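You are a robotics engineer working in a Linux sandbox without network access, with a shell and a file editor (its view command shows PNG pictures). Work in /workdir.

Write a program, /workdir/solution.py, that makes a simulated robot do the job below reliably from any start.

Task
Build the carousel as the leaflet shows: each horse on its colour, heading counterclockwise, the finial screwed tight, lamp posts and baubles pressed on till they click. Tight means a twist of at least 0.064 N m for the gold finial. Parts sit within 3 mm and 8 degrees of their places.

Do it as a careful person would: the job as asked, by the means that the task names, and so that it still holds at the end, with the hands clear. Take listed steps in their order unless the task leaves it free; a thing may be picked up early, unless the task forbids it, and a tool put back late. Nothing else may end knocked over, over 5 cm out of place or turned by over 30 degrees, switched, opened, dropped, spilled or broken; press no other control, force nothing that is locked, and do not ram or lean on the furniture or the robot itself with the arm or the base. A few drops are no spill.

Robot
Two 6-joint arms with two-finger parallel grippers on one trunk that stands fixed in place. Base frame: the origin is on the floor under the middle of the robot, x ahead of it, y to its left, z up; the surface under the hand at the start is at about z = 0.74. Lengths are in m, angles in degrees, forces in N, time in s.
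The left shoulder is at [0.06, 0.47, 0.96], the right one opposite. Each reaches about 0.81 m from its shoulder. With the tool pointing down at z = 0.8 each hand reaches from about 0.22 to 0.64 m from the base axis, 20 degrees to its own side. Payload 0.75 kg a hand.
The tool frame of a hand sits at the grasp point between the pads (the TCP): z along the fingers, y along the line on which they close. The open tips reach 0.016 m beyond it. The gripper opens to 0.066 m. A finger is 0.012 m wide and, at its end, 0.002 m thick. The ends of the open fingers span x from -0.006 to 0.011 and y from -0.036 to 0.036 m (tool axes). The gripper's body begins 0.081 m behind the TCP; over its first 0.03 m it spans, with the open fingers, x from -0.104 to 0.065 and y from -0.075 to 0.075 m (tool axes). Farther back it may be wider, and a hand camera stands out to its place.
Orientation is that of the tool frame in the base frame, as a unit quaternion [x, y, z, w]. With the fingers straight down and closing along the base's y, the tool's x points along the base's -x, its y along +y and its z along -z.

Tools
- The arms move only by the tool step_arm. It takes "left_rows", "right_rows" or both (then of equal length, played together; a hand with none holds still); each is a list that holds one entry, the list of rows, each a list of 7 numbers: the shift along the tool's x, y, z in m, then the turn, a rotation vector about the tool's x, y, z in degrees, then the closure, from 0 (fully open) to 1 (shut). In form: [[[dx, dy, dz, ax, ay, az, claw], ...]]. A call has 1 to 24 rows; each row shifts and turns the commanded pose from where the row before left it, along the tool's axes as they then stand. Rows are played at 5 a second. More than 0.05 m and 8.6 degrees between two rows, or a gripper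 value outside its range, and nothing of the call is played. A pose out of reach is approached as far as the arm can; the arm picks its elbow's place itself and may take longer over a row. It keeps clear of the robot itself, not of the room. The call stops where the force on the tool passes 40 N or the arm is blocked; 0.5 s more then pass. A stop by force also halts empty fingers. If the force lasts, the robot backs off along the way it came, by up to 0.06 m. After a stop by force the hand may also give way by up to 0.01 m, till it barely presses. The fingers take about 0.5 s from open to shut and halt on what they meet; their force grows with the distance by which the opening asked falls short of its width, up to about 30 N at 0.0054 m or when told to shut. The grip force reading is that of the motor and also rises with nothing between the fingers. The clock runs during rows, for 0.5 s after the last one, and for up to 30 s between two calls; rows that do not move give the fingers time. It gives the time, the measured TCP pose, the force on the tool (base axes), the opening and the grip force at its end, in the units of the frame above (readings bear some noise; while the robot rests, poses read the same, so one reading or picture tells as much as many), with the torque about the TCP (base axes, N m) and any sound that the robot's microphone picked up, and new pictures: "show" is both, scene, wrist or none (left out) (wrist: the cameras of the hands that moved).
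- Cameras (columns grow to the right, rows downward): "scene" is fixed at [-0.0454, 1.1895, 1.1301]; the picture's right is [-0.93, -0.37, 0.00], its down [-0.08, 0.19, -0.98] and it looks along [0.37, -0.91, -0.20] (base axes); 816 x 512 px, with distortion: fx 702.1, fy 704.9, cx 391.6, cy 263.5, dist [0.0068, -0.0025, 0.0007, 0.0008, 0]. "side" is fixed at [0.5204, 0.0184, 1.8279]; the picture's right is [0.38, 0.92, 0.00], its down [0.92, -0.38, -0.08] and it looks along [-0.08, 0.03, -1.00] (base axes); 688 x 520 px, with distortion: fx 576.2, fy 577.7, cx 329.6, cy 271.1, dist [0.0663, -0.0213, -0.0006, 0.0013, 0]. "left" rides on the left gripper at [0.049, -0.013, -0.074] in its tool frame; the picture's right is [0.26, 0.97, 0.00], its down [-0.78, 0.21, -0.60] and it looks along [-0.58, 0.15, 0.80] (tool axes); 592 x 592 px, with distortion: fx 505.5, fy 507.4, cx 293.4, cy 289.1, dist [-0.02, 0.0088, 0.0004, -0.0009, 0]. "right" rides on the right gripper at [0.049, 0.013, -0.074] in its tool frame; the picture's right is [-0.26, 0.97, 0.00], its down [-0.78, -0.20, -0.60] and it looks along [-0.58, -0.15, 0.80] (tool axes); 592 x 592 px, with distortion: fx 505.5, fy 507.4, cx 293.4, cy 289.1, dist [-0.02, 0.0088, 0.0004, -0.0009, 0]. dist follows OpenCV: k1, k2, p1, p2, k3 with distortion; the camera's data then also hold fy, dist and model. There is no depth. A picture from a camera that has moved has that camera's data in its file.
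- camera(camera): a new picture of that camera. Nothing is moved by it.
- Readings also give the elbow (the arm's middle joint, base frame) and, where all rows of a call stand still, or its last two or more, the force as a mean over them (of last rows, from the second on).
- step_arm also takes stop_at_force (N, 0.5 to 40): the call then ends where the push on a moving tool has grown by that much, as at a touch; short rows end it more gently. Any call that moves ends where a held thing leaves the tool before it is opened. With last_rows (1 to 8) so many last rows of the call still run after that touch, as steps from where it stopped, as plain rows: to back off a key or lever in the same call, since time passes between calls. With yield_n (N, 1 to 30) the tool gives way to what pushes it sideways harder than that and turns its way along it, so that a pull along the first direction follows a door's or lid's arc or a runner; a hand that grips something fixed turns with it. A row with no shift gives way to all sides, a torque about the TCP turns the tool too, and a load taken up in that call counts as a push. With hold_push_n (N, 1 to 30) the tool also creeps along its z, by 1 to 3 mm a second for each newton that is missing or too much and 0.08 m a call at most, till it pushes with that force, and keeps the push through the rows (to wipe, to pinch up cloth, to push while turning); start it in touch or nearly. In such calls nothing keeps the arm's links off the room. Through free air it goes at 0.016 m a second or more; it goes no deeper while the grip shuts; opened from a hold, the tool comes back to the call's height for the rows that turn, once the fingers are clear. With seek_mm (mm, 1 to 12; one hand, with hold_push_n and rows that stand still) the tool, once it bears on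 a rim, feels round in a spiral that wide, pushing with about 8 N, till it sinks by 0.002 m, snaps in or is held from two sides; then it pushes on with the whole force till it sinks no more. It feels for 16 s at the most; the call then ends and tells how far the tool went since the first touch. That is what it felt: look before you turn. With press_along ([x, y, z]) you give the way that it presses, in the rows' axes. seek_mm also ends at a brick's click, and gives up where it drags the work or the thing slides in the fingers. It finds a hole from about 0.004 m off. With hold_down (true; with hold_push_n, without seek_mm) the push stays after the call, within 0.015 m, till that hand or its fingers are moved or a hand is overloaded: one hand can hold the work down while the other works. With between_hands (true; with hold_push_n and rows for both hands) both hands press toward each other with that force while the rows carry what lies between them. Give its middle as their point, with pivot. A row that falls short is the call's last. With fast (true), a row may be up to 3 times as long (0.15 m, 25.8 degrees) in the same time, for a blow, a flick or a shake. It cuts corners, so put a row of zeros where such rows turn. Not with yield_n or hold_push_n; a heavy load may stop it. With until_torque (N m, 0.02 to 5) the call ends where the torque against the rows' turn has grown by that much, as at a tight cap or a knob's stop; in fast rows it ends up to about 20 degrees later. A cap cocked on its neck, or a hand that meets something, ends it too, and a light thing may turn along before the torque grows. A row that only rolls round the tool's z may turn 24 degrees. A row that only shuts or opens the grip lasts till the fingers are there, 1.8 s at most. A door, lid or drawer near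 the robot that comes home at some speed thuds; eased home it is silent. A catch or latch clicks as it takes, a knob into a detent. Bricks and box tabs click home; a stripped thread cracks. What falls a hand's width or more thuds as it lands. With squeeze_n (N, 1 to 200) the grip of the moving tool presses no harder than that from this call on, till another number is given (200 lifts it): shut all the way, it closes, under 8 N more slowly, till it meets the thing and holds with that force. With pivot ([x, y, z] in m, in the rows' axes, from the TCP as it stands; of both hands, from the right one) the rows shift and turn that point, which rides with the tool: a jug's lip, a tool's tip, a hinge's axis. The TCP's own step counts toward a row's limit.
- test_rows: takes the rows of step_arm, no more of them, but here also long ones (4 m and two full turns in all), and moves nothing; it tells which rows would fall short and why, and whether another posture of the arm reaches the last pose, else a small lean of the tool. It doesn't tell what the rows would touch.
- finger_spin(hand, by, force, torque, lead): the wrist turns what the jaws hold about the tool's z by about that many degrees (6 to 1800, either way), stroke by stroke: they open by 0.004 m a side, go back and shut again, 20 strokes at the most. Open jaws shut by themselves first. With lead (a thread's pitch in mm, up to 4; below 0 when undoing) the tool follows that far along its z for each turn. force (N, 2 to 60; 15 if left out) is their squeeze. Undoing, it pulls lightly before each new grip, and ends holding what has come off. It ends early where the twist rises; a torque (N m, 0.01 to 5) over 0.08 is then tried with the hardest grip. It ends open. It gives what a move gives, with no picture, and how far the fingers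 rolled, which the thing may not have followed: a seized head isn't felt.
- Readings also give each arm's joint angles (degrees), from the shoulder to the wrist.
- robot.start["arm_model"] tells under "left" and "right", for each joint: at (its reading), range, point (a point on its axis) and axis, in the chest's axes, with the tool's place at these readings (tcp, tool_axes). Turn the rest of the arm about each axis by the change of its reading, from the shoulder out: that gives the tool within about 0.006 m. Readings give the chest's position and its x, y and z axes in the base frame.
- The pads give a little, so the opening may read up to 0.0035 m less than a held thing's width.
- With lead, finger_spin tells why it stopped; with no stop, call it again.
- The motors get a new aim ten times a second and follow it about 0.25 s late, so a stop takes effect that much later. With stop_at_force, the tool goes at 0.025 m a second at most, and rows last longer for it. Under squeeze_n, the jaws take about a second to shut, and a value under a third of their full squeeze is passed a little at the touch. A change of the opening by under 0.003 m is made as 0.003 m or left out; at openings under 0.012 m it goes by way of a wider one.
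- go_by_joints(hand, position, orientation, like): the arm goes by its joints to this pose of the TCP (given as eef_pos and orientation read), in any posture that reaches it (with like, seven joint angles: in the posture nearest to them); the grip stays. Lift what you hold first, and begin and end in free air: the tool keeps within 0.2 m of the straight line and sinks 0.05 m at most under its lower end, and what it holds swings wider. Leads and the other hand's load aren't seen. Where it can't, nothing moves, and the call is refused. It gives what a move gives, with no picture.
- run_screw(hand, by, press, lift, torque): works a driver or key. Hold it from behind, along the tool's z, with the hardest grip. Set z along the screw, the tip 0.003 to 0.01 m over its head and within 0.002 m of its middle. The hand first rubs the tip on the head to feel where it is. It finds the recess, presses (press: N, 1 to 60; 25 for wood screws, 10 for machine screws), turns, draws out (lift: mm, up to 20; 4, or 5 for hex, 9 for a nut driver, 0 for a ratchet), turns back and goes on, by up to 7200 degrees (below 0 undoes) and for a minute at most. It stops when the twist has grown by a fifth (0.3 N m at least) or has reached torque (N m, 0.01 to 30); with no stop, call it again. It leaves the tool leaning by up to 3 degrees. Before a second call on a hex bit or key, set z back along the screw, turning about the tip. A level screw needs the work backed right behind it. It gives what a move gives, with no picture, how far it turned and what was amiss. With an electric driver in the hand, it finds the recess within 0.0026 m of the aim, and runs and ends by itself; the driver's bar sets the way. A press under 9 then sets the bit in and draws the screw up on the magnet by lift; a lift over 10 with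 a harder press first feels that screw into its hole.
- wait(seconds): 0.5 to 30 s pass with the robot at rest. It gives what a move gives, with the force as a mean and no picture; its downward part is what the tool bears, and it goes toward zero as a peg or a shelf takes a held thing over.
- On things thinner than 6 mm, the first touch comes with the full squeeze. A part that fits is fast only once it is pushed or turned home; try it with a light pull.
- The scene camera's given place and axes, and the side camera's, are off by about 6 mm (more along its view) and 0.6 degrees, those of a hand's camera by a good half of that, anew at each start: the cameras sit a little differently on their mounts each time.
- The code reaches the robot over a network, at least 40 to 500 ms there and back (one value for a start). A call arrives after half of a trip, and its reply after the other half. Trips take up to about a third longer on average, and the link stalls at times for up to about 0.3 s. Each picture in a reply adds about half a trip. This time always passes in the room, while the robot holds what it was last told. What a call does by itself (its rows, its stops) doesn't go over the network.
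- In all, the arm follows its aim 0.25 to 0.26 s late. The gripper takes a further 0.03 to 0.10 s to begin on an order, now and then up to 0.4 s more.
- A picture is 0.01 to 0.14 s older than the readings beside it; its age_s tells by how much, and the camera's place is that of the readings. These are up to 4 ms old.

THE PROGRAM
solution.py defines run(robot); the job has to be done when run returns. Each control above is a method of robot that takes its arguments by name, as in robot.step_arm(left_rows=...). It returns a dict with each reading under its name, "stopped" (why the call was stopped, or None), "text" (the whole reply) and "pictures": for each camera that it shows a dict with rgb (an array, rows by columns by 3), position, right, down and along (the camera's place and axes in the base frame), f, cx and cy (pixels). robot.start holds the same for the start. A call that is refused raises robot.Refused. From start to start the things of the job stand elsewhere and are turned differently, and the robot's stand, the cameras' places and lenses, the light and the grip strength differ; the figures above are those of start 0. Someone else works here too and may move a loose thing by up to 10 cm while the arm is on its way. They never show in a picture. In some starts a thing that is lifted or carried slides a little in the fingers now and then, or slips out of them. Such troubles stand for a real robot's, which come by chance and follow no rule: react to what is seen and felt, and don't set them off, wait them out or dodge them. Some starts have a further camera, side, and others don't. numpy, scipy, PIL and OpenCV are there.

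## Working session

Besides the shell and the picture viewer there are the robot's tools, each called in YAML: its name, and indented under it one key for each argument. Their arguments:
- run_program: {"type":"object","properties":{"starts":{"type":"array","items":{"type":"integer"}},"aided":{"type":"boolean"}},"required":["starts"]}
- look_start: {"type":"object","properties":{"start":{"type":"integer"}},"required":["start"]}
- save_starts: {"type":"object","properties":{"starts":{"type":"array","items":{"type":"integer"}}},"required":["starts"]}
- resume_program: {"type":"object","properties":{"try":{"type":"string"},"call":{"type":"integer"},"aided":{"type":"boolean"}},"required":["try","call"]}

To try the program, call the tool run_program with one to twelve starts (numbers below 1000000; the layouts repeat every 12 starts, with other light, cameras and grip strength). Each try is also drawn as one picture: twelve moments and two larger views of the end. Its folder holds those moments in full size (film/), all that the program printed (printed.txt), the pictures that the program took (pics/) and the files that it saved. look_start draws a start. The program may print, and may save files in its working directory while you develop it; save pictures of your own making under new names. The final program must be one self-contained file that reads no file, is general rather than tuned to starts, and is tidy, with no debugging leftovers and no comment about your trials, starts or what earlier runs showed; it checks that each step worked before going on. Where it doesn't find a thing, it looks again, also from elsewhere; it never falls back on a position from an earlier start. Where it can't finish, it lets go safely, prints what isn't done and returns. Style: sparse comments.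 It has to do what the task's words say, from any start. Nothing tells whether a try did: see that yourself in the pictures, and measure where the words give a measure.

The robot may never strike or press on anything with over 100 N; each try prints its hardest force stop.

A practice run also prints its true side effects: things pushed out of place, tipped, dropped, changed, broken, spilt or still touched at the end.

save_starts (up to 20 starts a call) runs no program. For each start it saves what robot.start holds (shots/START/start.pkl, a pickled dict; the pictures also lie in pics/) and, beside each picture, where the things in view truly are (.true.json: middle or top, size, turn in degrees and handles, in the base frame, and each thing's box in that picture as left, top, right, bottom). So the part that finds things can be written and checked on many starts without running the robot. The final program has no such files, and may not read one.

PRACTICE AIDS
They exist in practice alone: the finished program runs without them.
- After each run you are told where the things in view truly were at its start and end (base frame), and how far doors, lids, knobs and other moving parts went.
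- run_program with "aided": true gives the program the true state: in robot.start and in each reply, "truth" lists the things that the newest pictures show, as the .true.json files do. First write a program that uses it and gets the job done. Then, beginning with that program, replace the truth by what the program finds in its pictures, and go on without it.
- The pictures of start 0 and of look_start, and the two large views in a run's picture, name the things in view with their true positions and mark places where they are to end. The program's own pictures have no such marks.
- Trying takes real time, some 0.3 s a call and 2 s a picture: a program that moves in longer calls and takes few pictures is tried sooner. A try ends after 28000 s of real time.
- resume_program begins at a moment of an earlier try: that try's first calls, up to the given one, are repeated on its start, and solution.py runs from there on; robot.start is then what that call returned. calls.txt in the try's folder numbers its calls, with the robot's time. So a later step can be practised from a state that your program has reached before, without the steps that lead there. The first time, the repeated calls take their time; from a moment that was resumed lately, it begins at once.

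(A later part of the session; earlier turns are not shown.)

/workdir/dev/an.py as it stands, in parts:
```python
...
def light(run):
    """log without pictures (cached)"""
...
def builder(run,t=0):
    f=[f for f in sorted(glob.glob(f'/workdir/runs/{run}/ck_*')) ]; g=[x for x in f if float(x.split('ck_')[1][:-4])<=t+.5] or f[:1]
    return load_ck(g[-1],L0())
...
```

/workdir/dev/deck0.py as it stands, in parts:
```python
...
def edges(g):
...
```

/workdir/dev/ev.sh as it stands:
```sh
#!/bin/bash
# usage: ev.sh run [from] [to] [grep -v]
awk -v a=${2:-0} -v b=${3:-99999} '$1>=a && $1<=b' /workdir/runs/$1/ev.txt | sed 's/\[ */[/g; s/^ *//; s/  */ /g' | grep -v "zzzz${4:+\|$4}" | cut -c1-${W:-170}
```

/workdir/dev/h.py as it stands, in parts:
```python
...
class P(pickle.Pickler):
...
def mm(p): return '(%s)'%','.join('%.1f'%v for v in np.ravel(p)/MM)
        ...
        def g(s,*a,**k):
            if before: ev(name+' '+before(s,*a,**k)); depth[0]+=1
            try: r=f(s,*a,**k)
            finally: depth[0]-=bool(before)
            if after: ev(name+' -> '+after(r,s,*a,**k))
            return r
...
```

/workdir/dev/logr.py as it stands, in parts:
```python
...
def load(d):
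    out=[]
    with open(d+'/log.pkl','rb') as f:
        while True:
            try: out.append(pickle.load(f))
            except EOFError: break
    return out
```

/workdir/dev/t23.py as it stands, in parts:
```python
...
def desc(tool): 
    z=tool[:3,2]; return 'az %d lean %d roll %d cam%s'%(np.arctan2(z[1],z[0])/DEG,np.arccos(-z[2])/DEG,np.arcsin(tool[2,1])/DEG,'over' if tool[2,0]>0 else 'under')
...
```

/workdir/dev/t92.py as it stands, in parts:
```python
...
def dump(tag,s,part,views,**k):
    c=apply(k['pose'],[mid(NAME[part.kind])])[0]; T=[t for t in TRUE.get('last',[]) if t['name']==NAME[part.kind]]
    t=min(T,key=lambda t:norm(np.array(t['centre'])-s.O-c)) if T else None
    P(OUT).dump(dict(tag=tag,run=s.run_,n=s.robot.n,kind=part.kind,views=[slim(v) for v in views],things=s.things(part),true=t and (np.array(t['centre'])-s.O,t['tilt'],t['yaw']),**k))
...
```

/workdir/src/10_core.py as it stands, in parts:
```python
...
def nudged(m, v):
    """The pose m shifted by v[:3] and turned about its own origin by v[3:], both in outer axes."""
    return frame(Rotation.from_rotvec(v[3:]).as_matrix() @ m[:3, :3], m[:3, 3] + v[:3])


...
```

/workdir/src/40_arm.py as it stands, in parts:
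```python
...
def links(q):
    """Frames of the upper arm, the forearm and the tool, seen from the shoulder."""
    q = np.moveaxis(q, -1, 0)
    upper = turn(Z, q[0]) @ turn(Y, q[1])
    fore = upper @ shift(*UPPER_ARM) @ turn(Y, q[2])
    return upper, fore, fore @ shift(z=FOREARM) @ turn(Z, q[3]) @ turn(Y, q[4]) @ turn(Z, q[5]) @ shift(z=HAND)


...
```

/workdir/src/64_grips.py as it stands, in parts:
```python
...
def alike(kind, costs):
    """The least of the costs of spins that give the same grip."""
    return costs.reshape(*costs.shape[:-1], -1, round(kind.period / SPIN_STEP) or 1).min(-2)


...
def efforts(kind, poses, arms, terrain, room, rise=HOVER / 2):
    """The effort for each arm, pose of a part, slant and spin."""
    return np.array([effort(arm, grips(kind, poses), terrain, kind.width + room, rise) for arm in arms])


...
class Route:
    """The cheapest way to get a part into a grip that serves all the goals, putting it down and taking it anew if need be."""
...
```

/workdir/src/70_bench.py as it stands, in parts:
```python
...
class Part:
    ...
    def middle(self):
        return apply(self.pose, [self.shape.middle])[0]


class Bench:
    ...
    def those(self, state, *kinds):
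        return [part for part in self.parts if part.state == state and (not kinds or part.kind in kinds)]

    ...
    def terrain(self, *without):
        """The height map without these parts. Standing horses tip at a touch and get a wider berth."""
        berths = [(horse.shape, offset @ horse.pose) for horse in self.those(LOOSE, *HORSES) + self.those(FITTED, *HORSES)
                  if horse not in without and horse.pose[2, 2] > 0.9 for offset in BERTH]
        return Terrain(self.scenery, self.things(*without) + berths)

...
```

```bash
cd /workdir; f(){ sed 's/\[ */[/g; s/  */ /g; s/, approached as.*//; s/\. / /g' runs/035_start$1/out.txt | cut -c1-130; }; f 136 | head -14; echo ...; f 136 | grep -v "replay 48[12]\|go \[13\|^stick" | head -48; echo; f 137 | grep -v "replay 48[12]\|go \[13\|^stick" | head -40
```

```text
stick
 go [13 20 62 40 84 68.] -> [12.6 20.6 62.9 39.4 83.9 67.7] 1.8 
 go [13 45 62 40 84 68.] -> [12.7 45.6 62.7 39.6 83.9 67.8] 1.6 
 replay 481 [34 42.8 38.9 26.7 68.7 -97.7]
 replay 482 [23.8 43.4 49.7 32.8 75.9 -15.8]
 replay 483 [34.1 42.7 39.5 26.9 67.8 -97.9]
 go [13 20 62 40 84 68.] -> [12.8 21.9 62.2 39.6 83.5 67.5] 3.2 
 go [13 45 62 40 84 68.] -> [12.8 45.5 62.8 39.6 83.4 67.8] 1.6 
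 replay 481 [34.1 42.5 39.3 26.6 68.1 -97.7]
 replay 482 [23.7 43.1 50 32.9 75.7 -15.9]
 replay 483 [34.1 42.5 39 26.6 68.7 -97.8]
 go [20 20 50 0 70 0.] -> [20.1 22.2 49.8 0 70.2 -0.3] 2.4 
 go [6 21 18 -18 79 2.] -> [6.5 21.9 18.3 -17.8 79 2.1] 1.7 
 go [11 23 27 3 31 -124.] -> [10.5 23.6 27.6 2.7 30.8 -123.7] 2.7 
...
 replay 483 [34.1 42.7 39.5 26.9 67.8 -97.9]
 replay 483 [34.1 42.5 39 26.6 68.7 -97.8]
 go [20 20 50 0 70 0.] -> [20.1 22.2 49.8 0 70.2 -0.3] 2.4 
 go [6 21 18 -18 79 2.] -> [6.5 21.9 18.3 -17.8 79 2.1] 1.7 
 go [11 23 27 3 31 -124.] -> [10.5 23.6 27.6 2.7 30.8 -123.7] 2.7 
 go [29 29 26 -31 66 -110.] -> [29.4 30.1 26.4 -30.7 65.5 -110.3] 1.8 
 go [47 22 26 13 38 89.] -> [47.1 23.8 26.1 13.6 38.5 88.3] 3.6 
 rows fast -> [49.3 27.7 15.8 3.3 43.4 99.2] 
 go [21 28 25 7 45 30.] -> [20.6 30.2 24.7 6.3 45.7 30.6] 2.0 
 go [43 21 27 -40 39 147.] -> [42.2 23.1 27.8 -39.3 38.6 146.7] 2.6 
 rows fast -> [41.5 36.5 8.8 -45.5 28.6 175.8] 
r_park
 go park [0 -17 110 0 85 0.] -> [0.1 -15.9 109.9 0 84.9 0 ] 3.4 
 replay 483 [34.1 42.7 39 26.5 68.8 -97.6]
 replay 483 [34.1 42.6 39.5 26.6 68.3 -97.8]
 go [20 20 50 0 70 0.] -> [20.1 22.2 49.8 0.3 70.4 -0.7] 2.3 
 go [3 35 26 10 57 -118.] -> [3.1 35.8 26.7 9.6 58 -118.1] 2.7 
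 rows fast -> [3 41.6 14.7 7.7 64.7 -119.1] 
 go [45 34 24 2 78 126.] -> [44.7 35.8 24.6 2.2 78.3 125.6] 4.3 
 go [17 34 17 0 90 72.] -> [16.4 36.1 15 0.6 91.4 72.7] 1.8 
 go [8 22 19 -38 33 -109.] -> [7.7 22.9 20.2 -37.6 33.2 -108.2] 3.4 
 rows fast -> [6.6 25.6 13.2 -31.8 32.5 -108 ] 
 go [17 22 29 38 43 86.] -> [16.7 24.1 29.5 37.6 43.4 85.3] 3.6 
 go [8 24 24 47 49 148.] -> [8 24.6 23.7 46.3 49.2 148.6] 1.9 
 go [41 24 22 -5 62 101.] -> [40.4 25.2 22.4 -4.2 62.3 101.5] 2.1 
 go [0 30 21 -50 36 131.] -> [-0.1 30.7 21.8 -49.5 35.6 131 ] 2.0 
 go [7 28 25 -40 30 71.] -> [6.7 29.5 24.8 -38.9 30.6 70.1] 1.8 
 go [29 24 19 -45 81 -147.] -> [28.5 25.9 19.8 -44.7 80.7 -146.6] 3.9 
 rows fast -> [28 26.8 14.5 -41.5 80.8 -157.3] 
 go [0 20 17 -17 60 28.] -> [0.5 27.4 4 -16.2 66.3 25.9] 3.5 
r_steps
 go steps [0 24 11 -16 63 26.] -> [0.4 24.6 11.2 -16.2 62.9 26.3] 1.3 
 go steps [0 20 20 -16 58 26.] -> [0.4 29.7 2.4 -15.1 67.5 24 ] 1.2 
 go steps [0 13 35 -15 51 24.] -> [0.4 30.3 2 -12.9 69.6 19.8] 1.7 
 go steps [0 1 60 -13 41 20.] -> [0.4 30.3 2 -11.9 72.5 17.8] 1.6 
r_elbow
 go elbow only [0 25 12 -12 72 18.] -> [0.4 29.2 7.3 -11.8 75.1 17.2] 2.0 
 go elbow only [0 25 25 -12 75 17.] -> [0.5 37.2 2.2 -11.4 87.2 14.9] 1.3 
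 go elbow only [0 25 50 -11 87 15.] -> [0.5 49.3 1.9 -12.1 113.8 10.5] 1.6 
r_out
 rows out -> [0.5 49.9 1.9 -12.1 114.4 10.1] 
 rows in -> [0.5 49.9 1.9 -12.1 114.4 10.1] 
r_down
 go up [0 30 2 -12 114 10.] -> [0.4 30.8 3.7 -11.9 114 10 ] 2.0 
 rows down -> [0.4 29.8 11.9 -11.2 106.2 11.5] 
 rows in -> [0.4 35.3 1.1 -11.6 113.9 10.9] 
r_nolike
 nolike [0.1 47.7 1.2 -1.1 126.8 0.1]

 replay 483 [34.1 42.8 38.7 26.5 68.8 -97.3]
 replay 483 [34.2 42.9 39.4 26.4 68.6 -97.4]
 go [20 20 50 0 70 0.] -> [20.2 22.1 49.8 0.1 70.5 -0.6] 2.1 
 go [43 24 22 18 53 -8.] -> [42.9 25.6 20.9 17.2 54.4 -7.9] 1.4 
 go [17 21 23 46 76 98.] -> [17.5 22.6 23.4 46 76.2 97.4] 2.1 
 go [9 27 25 -31 90 25.] -> [9.1 27.3 26.3 -30.8 89.6 25.2] 2.4 
 go [45 27 24 -38 75 -159.] -> [44.6 28.5 24.5 -37.9 75.6 -159 ] 3.1 
 rows fast -> [49.6 32.2 40.4 -101.5 57.8 -98.6] 
 go [24 26 30 34 22 -170.] -> [24.6 28.2 30.9 33.7 22.3 -169.3] 3.5 
 go [4 24 19 4 79 165.] -> [4.3 25.2 21 4.4 78.8 164.3] 5.1 
 go [3 26 28 11 23 -76.] -> [2.9 26.5 27.7 10 23.3 -74.9] 3.9 
 go [30 28 17 -11 30 -108.] -> [29.7 28.5 18.1 -11.5 30 -107 ] 1.3 
 rows fast -> [30 32.8 13.4 -18.5 24.6 -93.6] 
 go [46 32 25 46 24 55.] -> [45.8 33.3 24.9 46.4 24.8 54.5] 2.7 
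 go [31 31 16 0 71 3.] -> [31.1 32.4 14.8 0.5 72.7 3 ] 1.8 
 rows fast -> [22.8 23.3 47.9 70.7 31.8 -84.2] 
 go [16 24 21 19 75 33.] -> [15.9 24.9 20.8 19.3 75.7 32.7] 2.3 
 go [35 28 22 54 28 -142.] -> [34.6 29.2 22 53.7 28.9 -141.9] 3.1 
 go [40 29 27 -3 60 42.] -> [39.5 30.1 28.1 -2.7 60 41.7] 3.1 
 rows fast -> [40.2 35.2 17.9 -5 65.5 48.5] 
 go [1 25 21 -36 29 50.] -> [1.2 27.2 20.9 -35.4 29.2 50.1] 1.6 
 rows fast -> [1.6 29.6 14.5 -34.7 32.5 48.7] 
 go [9 35 18 22 78 69.] -> [8.6 35 19.9 21.2 76.8 68.6] 1.9 
 go [41 25 18 -69 70 -49.] -> [41.2 27.7 15.6 -68.3 70.9 -49.8] 2.5 
 go [2 28 24 -64 87 -14.] -> [2.1 28.7 24.8 -64.1 86.5 -14 ] 1.6 
 go [26 25 21 37 77 -84.] -> [26 26.1 19.5 36.1 77.8 -83.7] 2.8 
 go [19 23 24 -5 73 138.] -> [19.1 24.8 24 -4.5 73.5 137.4] 3.7 
 go [41 22 27 7 30 -13.] -> [40.5 23.4 27.6 6.9 30.1 -12.1] 2.7 
 go [44 23 23 51 53 -25.] -> [43.5 23.8 22.5 50.2 53.2 -24.2] 1.7 
 go [5 33 17 -56 83 -9.] -> [4.7 33.6 16.3 -55.7 83 -9.9] 2.9 
 rows fast -> [4.7 33.6 16.3 -55.9 83 -9.8] 
 go [25 21 25 19 39 128.] -> [25.1 35.2 2.1 16.1 51.6 132.3] 2.6 
r_nolike
 nolike [0.9 48.5 1.4 0.4 126.8 2.3]
r_down
 go up [1 30 1 0 127 2.] -> [0.7 31.4 1.9 0.6 126.8 2 ] 2.5 
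 rows down -> [0.7 30.2 8.9 0.5 120.5 2 ] 
 rows in -> [0.7 33.7 2 0.5 125.1 2 ] 
r_out
 rows out -> [0.7 33.7 2 0.5 125.1 2 ] 
```

```bash
cd /workdir; f(){ sed 's/\[ */[/g; s/  */ /g; s/, approached as.*//; s/\. / /g' runs/035_start$1/out.txt | cut -c1-130; }; f 136 | awk '/^r_/{p=1} /^stick/{p=0; print "(stick)"} p' | tail -n +21 | head -40; echo; f 137 | awk '/^r_/{p=1} /^stick/{p=0; print "(stick)"} p' | tail -n +8 | head -44
cd dev; cat > t105.py <<'E'
from an import *
import glob
R=[]
for d in sorted(glob.glob('/workdir/runs/03[1-3]_*')):
    run=d.split('/')[-1]; L=light(run); last=None; prev=None
    for n,l in enumerate(L):
        if 'like' in l[1]:
            h=l[1]['hand']
            R.append((run,n,np.delete(last[h+'_joint angles'],2),np.delete(l[1]['like'],2),l[2]['time_s']-last['time_s'] if l[2] else -1,prev,last[h+'_opening'],last[h+'_grip_force']))
        if l[2] and 'left_joint angles' in l[2]: last=l[2]
        prev=l[0]
pickle.dump(R,open('refus2.pkl','wb'))
f=np.array([r[4]<0 for r in R]); g=np.array([r[7] for r in R]); o=np.array([r[6] for r in R])
for nm,m in (('open',o>.06),('part',(o<.06)&(g<8)),('held',g>=8)): print(nm,m.sum(),f[m].sum())
E
python3 t105.py
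```

```text
r_nolike
 nolike [0.1 47.7 1.2 -1.1 126.8 0.1]
r_park
 go park [0 -17 110 0 85 0.] -> [0.1 47.7 1.2 -1.1 126.8 0.1] 1.1 
r_steps
 go steps [0 43 11 -1 122 0.] -> [0 46.1 8.7 -1.1 123.2 -0.2] 3.0 
 go steps [0 40 20 -1 118 -0.] -> [0 48.9 5 -1.2 125.6 -0.2] 1.2 
 go steps [0 34 35 -1 111 -0.] -> [0.1 51.5 2.1 -1.4 126.7 -0.4] 1.7 
 go steps [0 23 60 -1 98 -0.] -> [0.1 53 2 -1.4 126.7 -0.8] 1.6 
r_elbow
 go elbow only [0 25 12 -1 127 -1.] -> [0.1 25.6 12.9 -1.6 126.3 -1 ] 2.0 
 go elbow only [0 25 25 -2 126 -1.] -> [0.2 25.3 26 -1.6 123.3 -0.9] 1.4 
 go elbow only [0 25 50 -2 123 -1.] -> [0.2 26.8 49.7 -1.6 123.5 -1 ] 1.5 
(stick)
r_out
 rows out -> [37.5 37.8 9.1 33 44.6 -41 ] 
 rows in -> [37.5 39.9 2.1 31.4 49 -38.7] 
r_down
 go up [38 30 2 31 49 -39.] -> [37.3 31.4 3 31.1 49.3 -38.7] 1.7 
 rows down -> [37.4 28.5 11 34.2 43.7 -43.3] 
 rows in -> [37.4 32.7 1.2 32.1 48.7 -40 ] 
r_nolike
 nolike [1 48.4 1.8 0.9 126.8 0.2]

r_out
 rows out -> [0.7 33.7 2 0.5 125.1 2 ] 
 rows in -> [0.7 33.7 2 0.5 125.1 2 ] 
r_elbow
 go elbow only [1 25 12 0 125 2.] -> [0.7 28.1 9.2 0.6 126.6 2 ] 1.8 
 go elbow only [1 25 25 1 127 2.] -> [0.7 25.7 26.7 0.7 125.5 2 ] 1.1 
 go elbow only [1 25 50 1 126 2.] -> [0.6 26.1 49.9 0.8 125.3 2.1] 1.3 
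(stick)
r_steps
 go steps [36 34 11 12 30 3.] -> [35.7 35.3 10.4 12 30.9 2.8] 1.0 
 go steps [36 30 20 12 26 3.] -> [35.7 39.8 3.5 9.5 34.9 5.7] 1.0 
 go steps [36 24 35 10 19 6.] -> [35.7 40.9 2.2 6.6 37.3 8.9] 1.4 
 go steps [36 12 60 7 8 9.] -> [35.7 40.9 2.1 4.7 42 10.8] 1.3 
r_park
 go park [0 -17 110 0 85 0.] -> [2.3 48.3 1.1 0.2 126.8 1.7] 2.3 
r_nolike
 nolike [1.9 48.4 1.1 0.2 126.8 1.7]
r_down
 go up [2 30 1 0 127 2.] -> [1.5 31.7 1.3 0.3 126.8 1.5] 2.6 
 rows down -> [1.6 29.6 10.1 0.2 119.6 1.5] 
 rows in -> [1.6 33.6 2 0.2 125 1.5] 
r_out
 rows out -> [1.6 33.6 2 0.2 125 1.5] 
 rows in -> [1.6 33.6 2 0.2 125 1.5] 
r_elbow
 go elbow only [2 25 12 0 125 2.] -> [1.6 27.9 9.4 0.3 126.4 1.5] 1.8 
 go elbow only [2 25 25 0 126 2.] -> [1.6 25.8 26.4 0.3 125.5 1.5] 1.1 
 go elbow only [2 25 50 0 126 2.] -> [1.5 26.1 49.8 0.4 125.4 1.6] 1.3 
(stick)
r_steps
 go steps [25 38 11 -1 44 0.] -> [25.4 41.9 8.3 -0.5 45.5 0.2] 1.0 
 go steps [25 36 20 -0 40 0.] -> [25.4 45.1 4.1 -0.5 48.3 0.2] 1.0 
 go steps [25 30 35 -0 33 0.] -> [25.4 46.6 2.2 -0.4 51.3 0.2] 1.5 
 go steps [25 18 60 -0 22 0.] -> [25.4 46.6 2.2 -0.4 53.8 0.2] 1.3 
r_park
 go park [0 -17 110 0 85 0.] -> [2.2 48.3 1.4 -0.3 126.8 0.6] 2.0 
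open 7719 36
part 535 0
held 3488 585
```

```bash
cd /workdir/dev; cat > t106.py <<'E'
from an import *
R0=pickle.load(open('refus2.pkl','rb'))
R=[r for r in R0 if r[7]>=8]
f=np.array([r[4]<0 for r in R]); a=np.array([r[2] for r in R])*DEG; b=np.array([r[3] for r in R])*DEG
N=24
T=links(np.linspace(a,b,N,axis=1))[2]
def tab(name,x,edges,m0=True):
    print(name,' '.join('%g..%g:%d/%d'%(p,q,f[(x>=p)&(x<q)&m0].sum(),((x>=p)&(x<q)&m0).sum()) for p,q in zip(edges,edges[1:])))
def sink(z): return (np.minimum(z[:,0],z[:,-1])-z.min(1))*1000
tab('sink',sink(T[...,2,3]),[0,.1,5,10,20,30,40,50,70,300])
up=T[...,2,:3]
ang=lambda u,v:np.arccos(np.clip((u*v).sum(-1),-1,1))/DEG
E=[-1,1,2,3,5,7,10,12,15,20,25,30,40,60,90,180]
tab('tilt end',ang(up[:,0],up[:,-1]),E)
tab('tilt max',ang(up[:,:1],up).max(1),E)
tab('tilt excess',ang(up[:,:1],up).max(1)-ang(up[:,0],up[:,-1]),E)
tab('tilt excess2',(ang(up[:,:1],up)+ang(up[:,-1:],up)).max(1)-ang(up[:,0],up[:,-1]),E)
tab('tilt nearer',np.minimum(ang(up[:,:1],up),ang(up[:,-1:],up)).max(1),E)
C=np.array([[nudged(t[0],gap(t[0],t[-1])*s) for s in np.linspace(0,1,N)] for t in T])
tab('slerp tilt dev',ang(C[...,2,:3],up).max(1),E)
tab('slerp dev',norm(gap(C.reshape(-1,4,4),T.reshape(-1,4,4))[:,3:],axis=1).reshape(-1,N).max(1)/DEG,E)
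span=norm(C[...,:3,3]-HAND*C[...,:3,2],axis=2).max(1)
tab('span',span,[0,.5,.55,.58,.59,.6,.606,.62,.65,1])
pickle.dump((T,C),open('tc.pkl','wb'))
E
python3 t106.py | cut -c1-330
```

```text
sink 0..0.1:441/2963 0.1..5:64/275 5..10:16/70 10..20:25/109 20..30:10/29 30..40:7/18 40..50:11/12 50..70:9/10 70..300:2/2
tilt end -1..1:0/49 1..2:2/112 2..3:6/106 3..5:11/119 5..7:9/73 7..10:8/121 10..12:8/73 12..15:8/136 15..20:13/232 20..25:7/211 25..30:16/268 30..40:36/448 40..60:129/809 60..90:214/561 90..180:118/170
tilt max -1..1:0/48 1..2:0/96 2..3:0/92 3..5:1/97 5..7:0/63 7..10:0/116 10..12:1/72 12..15:5/137 15..20:7/230 20..25:9/219 25..30:21/274 30..40:50/466 40..60:137/824 60..90:220/568 90..180:134/186
tilt excess -1..1:459/3251 1..2:15/42 2..3:4/14 3..5:6/32 5..7:5/16 7..10:14/25 10..12:1/6 12..15:9/17 15..20:16/22 20..25:9/14 25..30:9/10 30..40:22/23 40..60:9/9 60..90:6/6 90..180:1/1
tilt excess2 -1..1:42/1585 1..2:18/442 2..3:27/258 3..5:54/282 5..7:33/189 7..10:50/148 10..12:32/73 12..15:71/130 15..20:33/81 20..25:45/71 25..30:16/36 30..40:40/53 40..60:57/69 60..90:42/46 90..180:24/24
tilt nearer -1..1:0/149 1..2:0/116 2..3:1/94 3..5:0/115 5..7:3/155 7..10:4/262 10..12:2/146 12..15:11/309 15..20:29/470 20..25:35/432 25..30:70/374 30..40:116/405 40..60:216/362 60..90:92/93 90..180:6/6
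slerp tilt dev -1..1:10/1017 1..2:50/557 2..3:51/369 3..5:79/454 5..7:69/269 7..10:67/303 10..12:27/101 12..15:28/108 15..20:29/88 20..25:17/33 25..30:18/26 30..40:24/35 40..60:29/38 60..90:46/49 90..180:41/41
slerp dev -1..1:1/833 1..2:29/520 2..3:45/387 3..5:76/497 5..7:76/304 7..10:70/305 10..12:29/108 12..15:31/151 15..20:32/106 20..25:25/56 25..30:16/24 30..40:23/30 40..60:3/3 60..90:0/0 90..180:129/164
span 0..0.5:64/405 0.5..0.55:61/559 0.55..0.58:188/1503 0.58..0.59:117/625 0.59..0.6:89/306 0.6..0.606:28/51 0.606..0.62:23/24 0.62..0.65:15/15 0.65..1:0/0
```

```bash
cd /workdir/dev; cat > t107.py <<'E'
from an import *
R0=pickle.load(open('refus2.pkl','rb'))
R=[r for r in R0 if r[4]>0]
runs=np.array([r[0] for r in R]); t=np.array([r[4] for r in R]); held=np.array([r[7]>=8 for r in R]); prev=np.array([r[5] for r in R])
a=np.array([r[2] for r in R])*DEG; b=np.array([r[3] for r in R])*DEG
T=links(np.linspace(a,b,16,axis=1))[2]
G=norm(gap(T[:,:-1].reshape(-1,4,4),T[:,1:].reshape(-1,4,4)).reshape(len(R),15,2,3),axis=3)
d=np.abs(b-a)/DEG
base=(prev=='go_by_joints')&~held
from scipy.optimize import minimize
def pred(p): return np.maximum.reduce([d.max(1)/p[0],G[...,0].sum(1)/p[1],G[...,1].sum(1)/DEG/p[2]])
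def resid(p):
    res=t-pred(p)
    for r in set(runs):
        m=runs==r; res[m]-=np.median(res[m&base])
    return res
o=minimize(lambda p:np.abs(resid(p)[base]).mean(),[80,.35,90],method='Nelder-Mead'); print(o.x,o.fun)
res=resid(o.x)
for nm,m in (('free',base),('held',held&(prev=='go_by_joints')),('held after refusal',held&(prev=='refused')),('free after step',~held&(prev=='step_arm')),('held after step',held&(prev=='step_arm'))):
    print(nm,m.sum(),np.percentile(res[m],[1,5,25,50,75,90,95,98,99,100]).round(2))
for i,r in enumerate(R):
    if r[0]=='033_start136' and r[1] in(482,483,484): print(r[1],res[i])
for i in np.argsort(-res*held*(prev!='step_arm'))[:12]: print(R[i][:2],R[i][2].round().astype(int),R[i][3].round().astype(int),res[i].round(1),prev[i])
E
python3 t107.py | cut -c1-200
```

```text
[ 79.37   0.45 113.24] 0.13767059266899792
free 2554 [-0.27 -0.15 -0.06  0.    0.15  0.33  0.44  0.59  0.7   1.7 ]
held 1324 [-0.27 -0.16 -0.06  0.02  0.17  0.4   0.56  0.8   0.99  1.34]
held after refusal 492 [-0.02  0.05  0.29  0.48  0.77  1.14  1.6   2.42  2.73  6.26]
free after step 5594 [-0.17 -0.05  0.1   0.27  0.58  1.24  2.26  3.52  6.64 30.28]
held after step 1087 [-0.4  -0.    0.23  0.47  0.76  1.31  1.97  2.59  4.16  6.65]
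482 0.6768355152104903
483 0.7773189761863397
484 1.1236860519463365
('033_start137', 144) [17 43 75 83 40 46] [ 23  48  60  72  36 -13] 6.3 refused
('032_start126', 164) [ 9 44 74 77 46 40] [20 46 62 32 51 26] 5.2 refused
('031_start109', 212) [  47   49   69  -81   44 -137] [  37   51   58   -9   35 -105] 4.6 refused
('031_start109', 249) [ 42  53  51 -46  48 156] [30 48 50 12 44 52] 4.0 refused
('031_start109', 230) [ 43  60  36 -42  53 150] [ 40  59  40 -50  43 109] 3.7 refused
('032_start130', 220) [ 48  56  38 -15  53  86] [ 40  57  38   4  47 117] 2.6 refused
('031_start108', 406) [  50   53   57  -64   72 -139] [ 41  48  61 -44  47 -53] 2.6 refused
('033_start142', 268) [ 51  54  36 -15  58  87] [ 41  48  48  15  46 105] 2.6 refused
('031_start108', 386) [  51   55   53  -63   73 -141] [ 42  49  58 -44  49 -52] 2.5 refused
('033_start142', 228) [ 51  54  36 -16  57  87] [ 41  58  33   2  51 120] 2.5 refused
('031_start108', 429) [  50   50   61  -65   71 -138] [ 40  46  64 -44  46 -52] 2.4 refused
('033_start142', 179) [ 50  52  40 -15  55  86] [ 40  47  50   8  43 114] 2.4 refused
```

```bash
cd /workdir; W=150 bash dev/ev.sh 033_start134 100 260 | head -70
```

```text
100 t191 sight -> (123.9,210.9,-30.2) [true-(0.1,0.4,0.3) tilt83 yaw-89 vs tilt81 yaw90]
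106 t201 feel_hold -> op14.4 [true-(0.4,0.6,0.7) tilt83 yaw-81 vs tilt81 yaw89]
106 t201 set_aside left
106 t201 put_down (10.1,400.7,-43.0) tilt84 ()
115 t215 step 0 post ck=214.6 cpu47 wall396 mem296
115 t215 grasp post (33.2,-223.8,-31.2) r az -30 lean 25 roll 0 camover op23
120 t224 sight -> (33.1,-224.2,-30.9) [true-(-0.1,0.2,-0.1) tilt90 yaw64 vs tilt89 yaw-114]
126 t234 feel_hold -> op12.6 [true-(0.8,-0.1,-1.1) tilt90 yaw58 vs tilt88 yaw-117]
126 t234 put_down (-25.1,-412.5,-43.2) tilt90 ()
134 t248 grasp post (-45.0,-401.0,-43.2) r az -22 lean 0 roll 0 camover op24
137 t252 sight -> (-44.4,-400.9,-43.0) [true-(0.4,-0.1,0.0) tilt90 yaw60 vs tilt89 yaw-119]
143 t262 feel_hold -> op12.0 [true-(0.0,0.2,-0.9) tilt90 yaw60 vs tilt90 yaw-122]
143 t262 put_down (-68.0,-401.0,-43.2) tilt90 ()
149 t273 grasp post (-45.0,-401.0,-43.2) r az 170 lean 0 roll 0 camover op24
152 t277 sight -> (-44.1,-400.9,-42.6) [true-(0.1,-0.1,-0.4) tilt90 yaw-90 vs tilt90 yaw88]
158 t287 feel_hold -> op11.6 [true-(-0.5,-0.1,-0.6) tilt90 yaw-90 vs tilt91 yaw84]
158 t287 put_down (-68.0,-401.0,-43.2) tilt90 ()
164 t296 grasp post (-45.0,-401.0,-43.2) r az 170 lean 0 roll 0 camover op24
167 t300 sight -> (-45.5,-401.6,-42.7) [true-(-0.5,-0.4,-0.3) tilt90 yaw-90 vs tilt90 yaw88]
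173 t310 feel_hold -> op11.6 [true-(-0.3,-0.1,-0.6) tilt90 yaw-91 vs tilt91 yaw86]
173 t310 put_down (-68.0,-401.0,-43.2) tilt90 ()
179 t319 grasp post (-45.0,-401.0,-43.2) r az 170 lean 0 roll 0 camover op24
182 t322 sight -> (-45.4,-401.1,-42.8) [true-(-0.6,0.1,-0.2) tilt90 yaw-90 vs tilt90 yaw88]
188 t333 feel_hold -> op12.0 [true-(0.2,0.1,0.3) tilt90 yaw-91 vs tilt91 yaw87]
188 t333 put_down (-68.0,-401.0,-43.2) tilt90 ()
194 t342 grasp post (-45.0,-401.0,-43.2) r az 170 lean 0 roll 0 camover op24
197 t345 sight -> (-44.7,-401.5,-42.6) [true-(-0.3,0.5,-0.4) tilt90 yaw-90 vs tilt90 yaw88]
203 t355 feel_hold -> op12.0 [true-(-0.3,0.3,-0.7) tilt90 yaw-91 vs tilt91 yaw87]
203 t355 put_down (-68.0,-401.0,-43.2) tilt90 ()
209 t365 grasp post (-45.0,-401.0,-43.2) r az 170 lean 0 roll 0 camover op24
212 t368 sight -> (-44.2,-401.3,-42.4) [true-(0.2,0.3,-0.6) tilt90 yaw-90 vs tilt90 yaw88]
218 t378 feel_hold -> op12.0 [true-(-0.2,-0.2,-0.5) tilt89 yaw-93 vs tilt90 yaw87]
218 t378 put_down (-68.0,-401.0,-43.2) tilt90 ()
224 t388 TROUBLE the lamp post does not come into a useful grip @ build persist step set_in fetch
224 t388 recover 
225 t388 find 
225 t388 step 0 post ck=388.4 cpu55 wall601 mem296
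225 t388 grasp post (-45.0,-401.0,-43.2) r az 170 lean 0 roll 0 camover op24
228 t392 sight -> (-44.7,-402.2,-42.5) [true-(-0.3,0.2,-0.5) tilt90 yaw-90 vs tilt90 yaw89]
234 t402 feel_hold -> op11.6 [true-(-0.7,-0.0,-0.7) tilt90 yaw-90 vs tilt91 yaw86]
234 t402 put_down (-68.0,-401.0,-43.2) tilt90 ()
240 t411 grasp post (-45.0,-401.0,-43.2) r az 170 lean 0 roll 0 camover op24
243 t415 sight -> (-44.8,-401.5,-42.3) [true-(-0.2,-0.5,-0.7) tilt90 yaw-90 vs tilt90 yaw88]
249 t424 feel_hold -> op12.0 [true-(-0.6,-0.4,-0.2) tilt90 yaw-91 vs tilt90 yaw87]
249 t424 put_down (-68.0,-401.0,-43.2) tilt90 ()
255 t434 grasp post (-45.0,-401.0,-43.2) r az 170 lean 0 roll 0 camover op24
258 t438 sight -> (-43.5,-401.8,-42.6) [true-(-0.5,-0.2,-0.4) tilt90 yaw-90 vs tilt90 yaw90]
```

```bash
cd /workdir/dev; W=150 bash ev.sh 033_start134 1040 1200 'sight\|feel' | head -30; cat > t108.py <<'E'
from an import *
b=builder('033_start134',388.4)
part=min(b.those(LOOSE,POST),key=lambda p:norm(p.middle[:2]-(-.045,-.401)))
goals=STEPS[0][2][None]; terrain=b.terrain(part); arms=b.arms; kind=POST
r=Route(part,goals,arms,terrain); print(r.cost,r.arm.side,desc(r.tool),r.opening)
rests=alike(kind,efforts(kind,r.places,arms,terrain,FINGER_ROOM))
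ahead=alike(kind,efforts(kind,goals,arms,terrain,RELEASE_ROOM,kind.mouth+LINE_UP)).mean(1)+SLANT_COSTS[:,None]
def fin(c): return ' '.join('%d:%.1f'%(s/DEG+.1*np.sign(s),v) for s,v in zip(SLANTS,np.ravel(c)) if np.isfinite(v))
print('direct L',fin(ahead[0]),'| R',fin(ahead[1]))
for i in np.argsort(r.worth)[:40]:
    p=r.places[i]; print(mm(p[:3,3]),np.round(p[:3,2],1),'%.1f'%r.worth[i],'L',fin(rests[0,i])[:60],'| R',fin(rests[1,i])[:100])
E
python3 t108.py | cut -c1-220
```

```text
1041 t1626 put_down (-68.0,-401.0,-43.2) tilt90 ()
1047 t1635 grasp post (-45.0,-401.0,-43.2) r az 170 lean 0 roll 0 camover op24
1056 t1648 put_down (-68.0,-401.0,-43.2) tilt90 ()
1062 t1658 grasp post (-45.0,-401.0,-43.2) r az 170 lean 0 roll 0 camover op24
1071 t1671 put_down (-68.0,-401.0,-43.2) tilt90 ()
1077 t1680 TROUBLE the lamp post does not come into a useful grip @ build persist step set_in fetch
1077 t1680 recover 
1078 t1681 find 
1078 t1681 step 0 post ck=1681.2 cpu109 wall2003 mem296
1078 t1681 grasp post (-45.0,-401.0,-43.2) r az 170 lean 0 roll 0 camover op24
1087 t1695 put_down (-68.0,-401.0,-43.2) tilt90 ()
1093 t1704 grasp post (-45.0,-401.0,-43.2) r az 170 lean 0 roll 0 camover op24
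1102 t1717 put_down (-68.0,-401.0,-43.2) tilt90 ()
1108 t1727 grasp post (-45.0,-401.0,-43.2) r az 170 lean 0 roll 0 camover op24
1117 t1740 put_down (-68.0,-401.0,-43.2) tilt90 ()
1123 t1749 grasp post (-45.0,-401.0,-43.2) r az 170 lean 0 roll 0 camover op24
1132 t1763 put_down (-68.0,-401.0,-43.2) tilt90 ()
1138 t1772 grasp post (-45.0,-401.0,-43.2) r az 170 lean 0 roll 0 camover op24
1147 t1785 put_down (-238.5,-106.0,-43.2) tilt90 ()
1155 t1797 grasp post (-238.5,-83.0,-43.2) l az -90 lean 49 roll 0 camunder op24
1184 t1837 line_up -> az -93 lean 39 roll 0 camover [true-(0.4,-0.1,-0.2) tilt1 yaw97 vs tilt1 yaw67]
1187 t1844 peck -> True (-0.0,-0.3,2.8)
1190 t1847 sink -> True (0.7,-0.3,0.5)
1195 t1854 HEARD snap
1195 t1854 press -> clicks+1 z-floor 1.9 F[3. 0. 20.] xy(0.0,-0.8)
1198 t1858 step 1 post ck=1858.0 cpu116 wall2198 mem296
1198 t1858 grasp post (94.8,-133.4,-30.7) r az 29 lean 35 roll 0 camover op24
5.73571282824733 right az 170 lean 0 roll 0 camover 0.024399999999999998
direct L 15:0.0 25:0.1 33:0.2 40:0.2 47:0.3 54:0.4 62:0.6 -15:0.0 -25:0.1 -33:0.2 -40:0.2 -47:0.3 -54:0.4 -62:0.6 -75:0.9 | R 
(-244.5,-80.5,-43.2) [0. 1. 0.] 3.9 L 40:0.6 47:1.2 54:1.8 62:2.9 -47:1.1 -54:1.8 -62:1.9 | R 
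(-238.5,-106.0,-43.2) [0. 1. 0.] 4.1 L 40:0.9 47:3.0 90:1.6 105:1.6 -47:3.0 -90:1.6 | R 90:1.6 105:1.6 -90:1.6
(-238.5,-83.0,-50.0) [0. 0. 1.] 5.0 L 0:0.0 15:0.0 25:0.0 33:1.0 40:2.2 47:0.7 54:1.1 -15:0.0 -25: | R 0:0.0 15:0.0 25:0.0 -15:0.0 -25:2.5
(-244.5,-57.5,-50.0) [0. 0. 1.] 5.0 L 0:0.0 15:0.0 25:0.0 33:0.0 40:0.2 47:0.0 54:1.0 -15:0.0 -25: | R 0:0.0 15:0.0 25:0.0 33:0.6 40:3.8 -15:0.0 -25:0.6
(-224.6,-69.0,-43.2) [-0.9  0.5  0. ] 8.7 L 90:0.0 -105:0.6 | R 90:0.1 -105:0.6
(-68.0,-401.0,-43.2) [1. 0. 0.] 8.7 L  | R 75:0.6 90:0.0 105:0.4 120:2.3 -75:1.6 -90:0.0 -105:0.3 -120:2.2 -135:0.6
(-264.4,-69.0,-43.2) [0.9 0.5 0. ] 8.7 L -90:0.0 -105:0.6 | R -90:0.4 -105:0.6
(-267.5,-57.5,-43.2) [1. 0. 0.] 8.7 L -90:0.0 -105:0.6 | R -90:0.3 -105:0.6
(-25.1,-412.5,-43.2) [-0.9  0.5  0. ] 8.7 L  | R 40:0.0 47:0.0 54:0.0 62:0.0 75:0.0 90:0.0 -62:0.5 -75:0.0 -90:0.0 -105:0.0
(-33.5,-420.9,-43.2) [-0.5  0.9  0. ] 8.7 L  | R 47:1.0 54:0.0 62:0.0 75:0.0 90:0.0 105:0.6 -62:0.6 -75:0.0 -90:0.0 -105:0.0 -120:0.6
(-25.1,-389.5,-43.2) [-0.9 -0.5  0. ] 8.7 L  | R 40:0.1 47:1.2 75:1.2 90:0.0 105:0.0 120:1.6 -47:1.1 -54:3.3 -75:1.3 -90:0.6
(-22.0,-401.0,-43.2) [-1.  0.  0.] 8.7 L  | R 40:0.0 47:0.7 54:1.8 62:2.3 75:0.6 90:0.0 105:0.6 -47:0.6 -54:1.8 -62:2.4 -75:0.6 -90:0.0 -105:0.0 -
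(-45.0,-424.0,-43.2) [0. 1. 0.] 8.7 L  | R 62:1.6 75:0.0 90:0.0 105:0.1 120:0.6 -75:0.0 -90:0.0 -105:0.0 -120:0.6
(-56.5,-420.9,-43.2) [0.5 0.9 0. ] 8.7 L  | R 75:0.6 90:0.0 105:0.1 120:0.7 -90:1.6 -105:0.1 -120:0.7 -135:0.1
(-64.9,-412.5,-43.2) [0.9 0.5 0. ] 8.7 L  | R 90:0.9 105:0.9 -75:0.0 -90:0.0 -105:0.8 -135:1.2
(-45.0,-378.0,-43.2) [-0. -1.  0.] 8.7 L  | R 62:0.6 75:0.0 90:0.0 105:0.0 120:0.6 -62:0.6 -75:0.1 -90:0.0 -105:0.0 -120:0.6
(-250.0,-102.9,-43.2) [0.5 0.9 0. ] 8.7 L 75:1.6 90:0.6 -90:0.0 | R -90:0.0
(-33.5,-381.1,-43.2) [-0.5 -0.9  0. ] 8.7 L  | R 40:0.0 47:0.1 54:0.4 62:0.6 75:0.1 90:0.0 -47:0.1 -54:0.4 -62:0.6 -75:0.1 -90:0.0 -105:0.0 -120:1.6
(-64.9,-389.5,-43.2) [ 0.9 -0.5  0. ] 8.7 L  | R 90:0.0 105:0.0 120:0.0 -90:1.6 -105:0.0 -120:0.0 -135:0.0
(-56.5,-381.1,-43.2) [ 0.5 -0.9  0. ] 8.7 L  | R 75:0.0 90:0.0 105:0.0 120:0.0 -90:0.0 -105:0.0 -120:0.0
(-218.6,-94.5,-43.2) [-0.9  0.5  0. ] 8.7 L 90:0.0 | R 90:0.0
(-256.0,-77.4,-43.2) [0.5 0.9 0. ] 9.3 L 90:0.6 105:1.6 -90:0.6 -105:0.6 | R -90:0.8 -105:0.6
(-221.5,-57.5,-43.2) [-1.  0.  0.] 9.3 L 90:0.6 | R 90:0.6
(-233.0,-37.6,-43.2) [-0.5 -0.9  0. ] 9.3 L 90:0.6 -90:0.6 -105:0.6 | R 90:0.6
(-238.5,-60.0,-43.2) [-0. -1.  0.] 9.3 L 90:0.6 -90:1.6 | R 90:0.6 -90:1.6
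(-227.0,-63.1,-43.2) [-0.5 -0.9  0. ] 9.3 L 90:1.6 105:0.6 -105:1.6 | R 90:1.6 105:1.9
(-215.5,-83.0,-43.2) [-1.  0.  0.] 9.3 L 90:0.6 | R 90:0.6
(-224.6,-46.0,-43.2) [-0.9 -0.5  0. ] 9.3 L 90:0.6 | R 90:0.6
(-233.0,-77.4,-43.2) [-0.5  0.9  0. ] 9.7 L  | R -90:0.9
(-258.4,-94.5,-43.2) [0.9 0.5 0. ] 9.7 L -90:1.0 | R -90:1.0
(-264.4,-46.0,-43.2) [ 0.9 -0.5  0. ] 9.7 L 90:1.6 -90:1.0 -105:0.6 | R 90:1.7 -90:1.0 -105:0.6
(-250.0,-63.1,-43.2) [ 0.5 -0.9  0. ] 9.7 L -90:1.0 | R -90:1.0
(-45.0,-401.0,-50.0) [0. 0. 1.] 10.0 L  | R 0:0.0 15:0.0 25:0.0 33:0.0 40:0.0 47:0.0 54:1.0 -15:0.0 -25:0.0 -33:0.0 -40:0.0 -47:0.0 -54:0.0 -62:
(-227.0,-102.9,-43.2) [-0.5  0.9  0. ] 10.3 L 90:1.6 | R 90:1.6
(-256.0,-37.6,-43.2) [ 0.5 -0.9  0. ] 10.3 L -90:1.6 | R 90:1.6 -90:1.6
(-261.5,-83.0,-43.2) [1. 0. 0.] 10.3 L 90:1.6 -105:0.0 | R 90:1.6 -105:0.0
(-258.4,-71.5,-43.2) [ 0.9 -0.5  0. ] 10.3 L -90:1.6 -105:0.2 | R -90:1.6 -105:0.0
(-218.6,-71.5,-43.2) [-0.9 -0.5  0. ] 10.3 L 90:1.6 | R 90:1.6
(-244.5,-34.5,-43.2) [-0. -1.  0.] inf L -135:2.1 | R 
```

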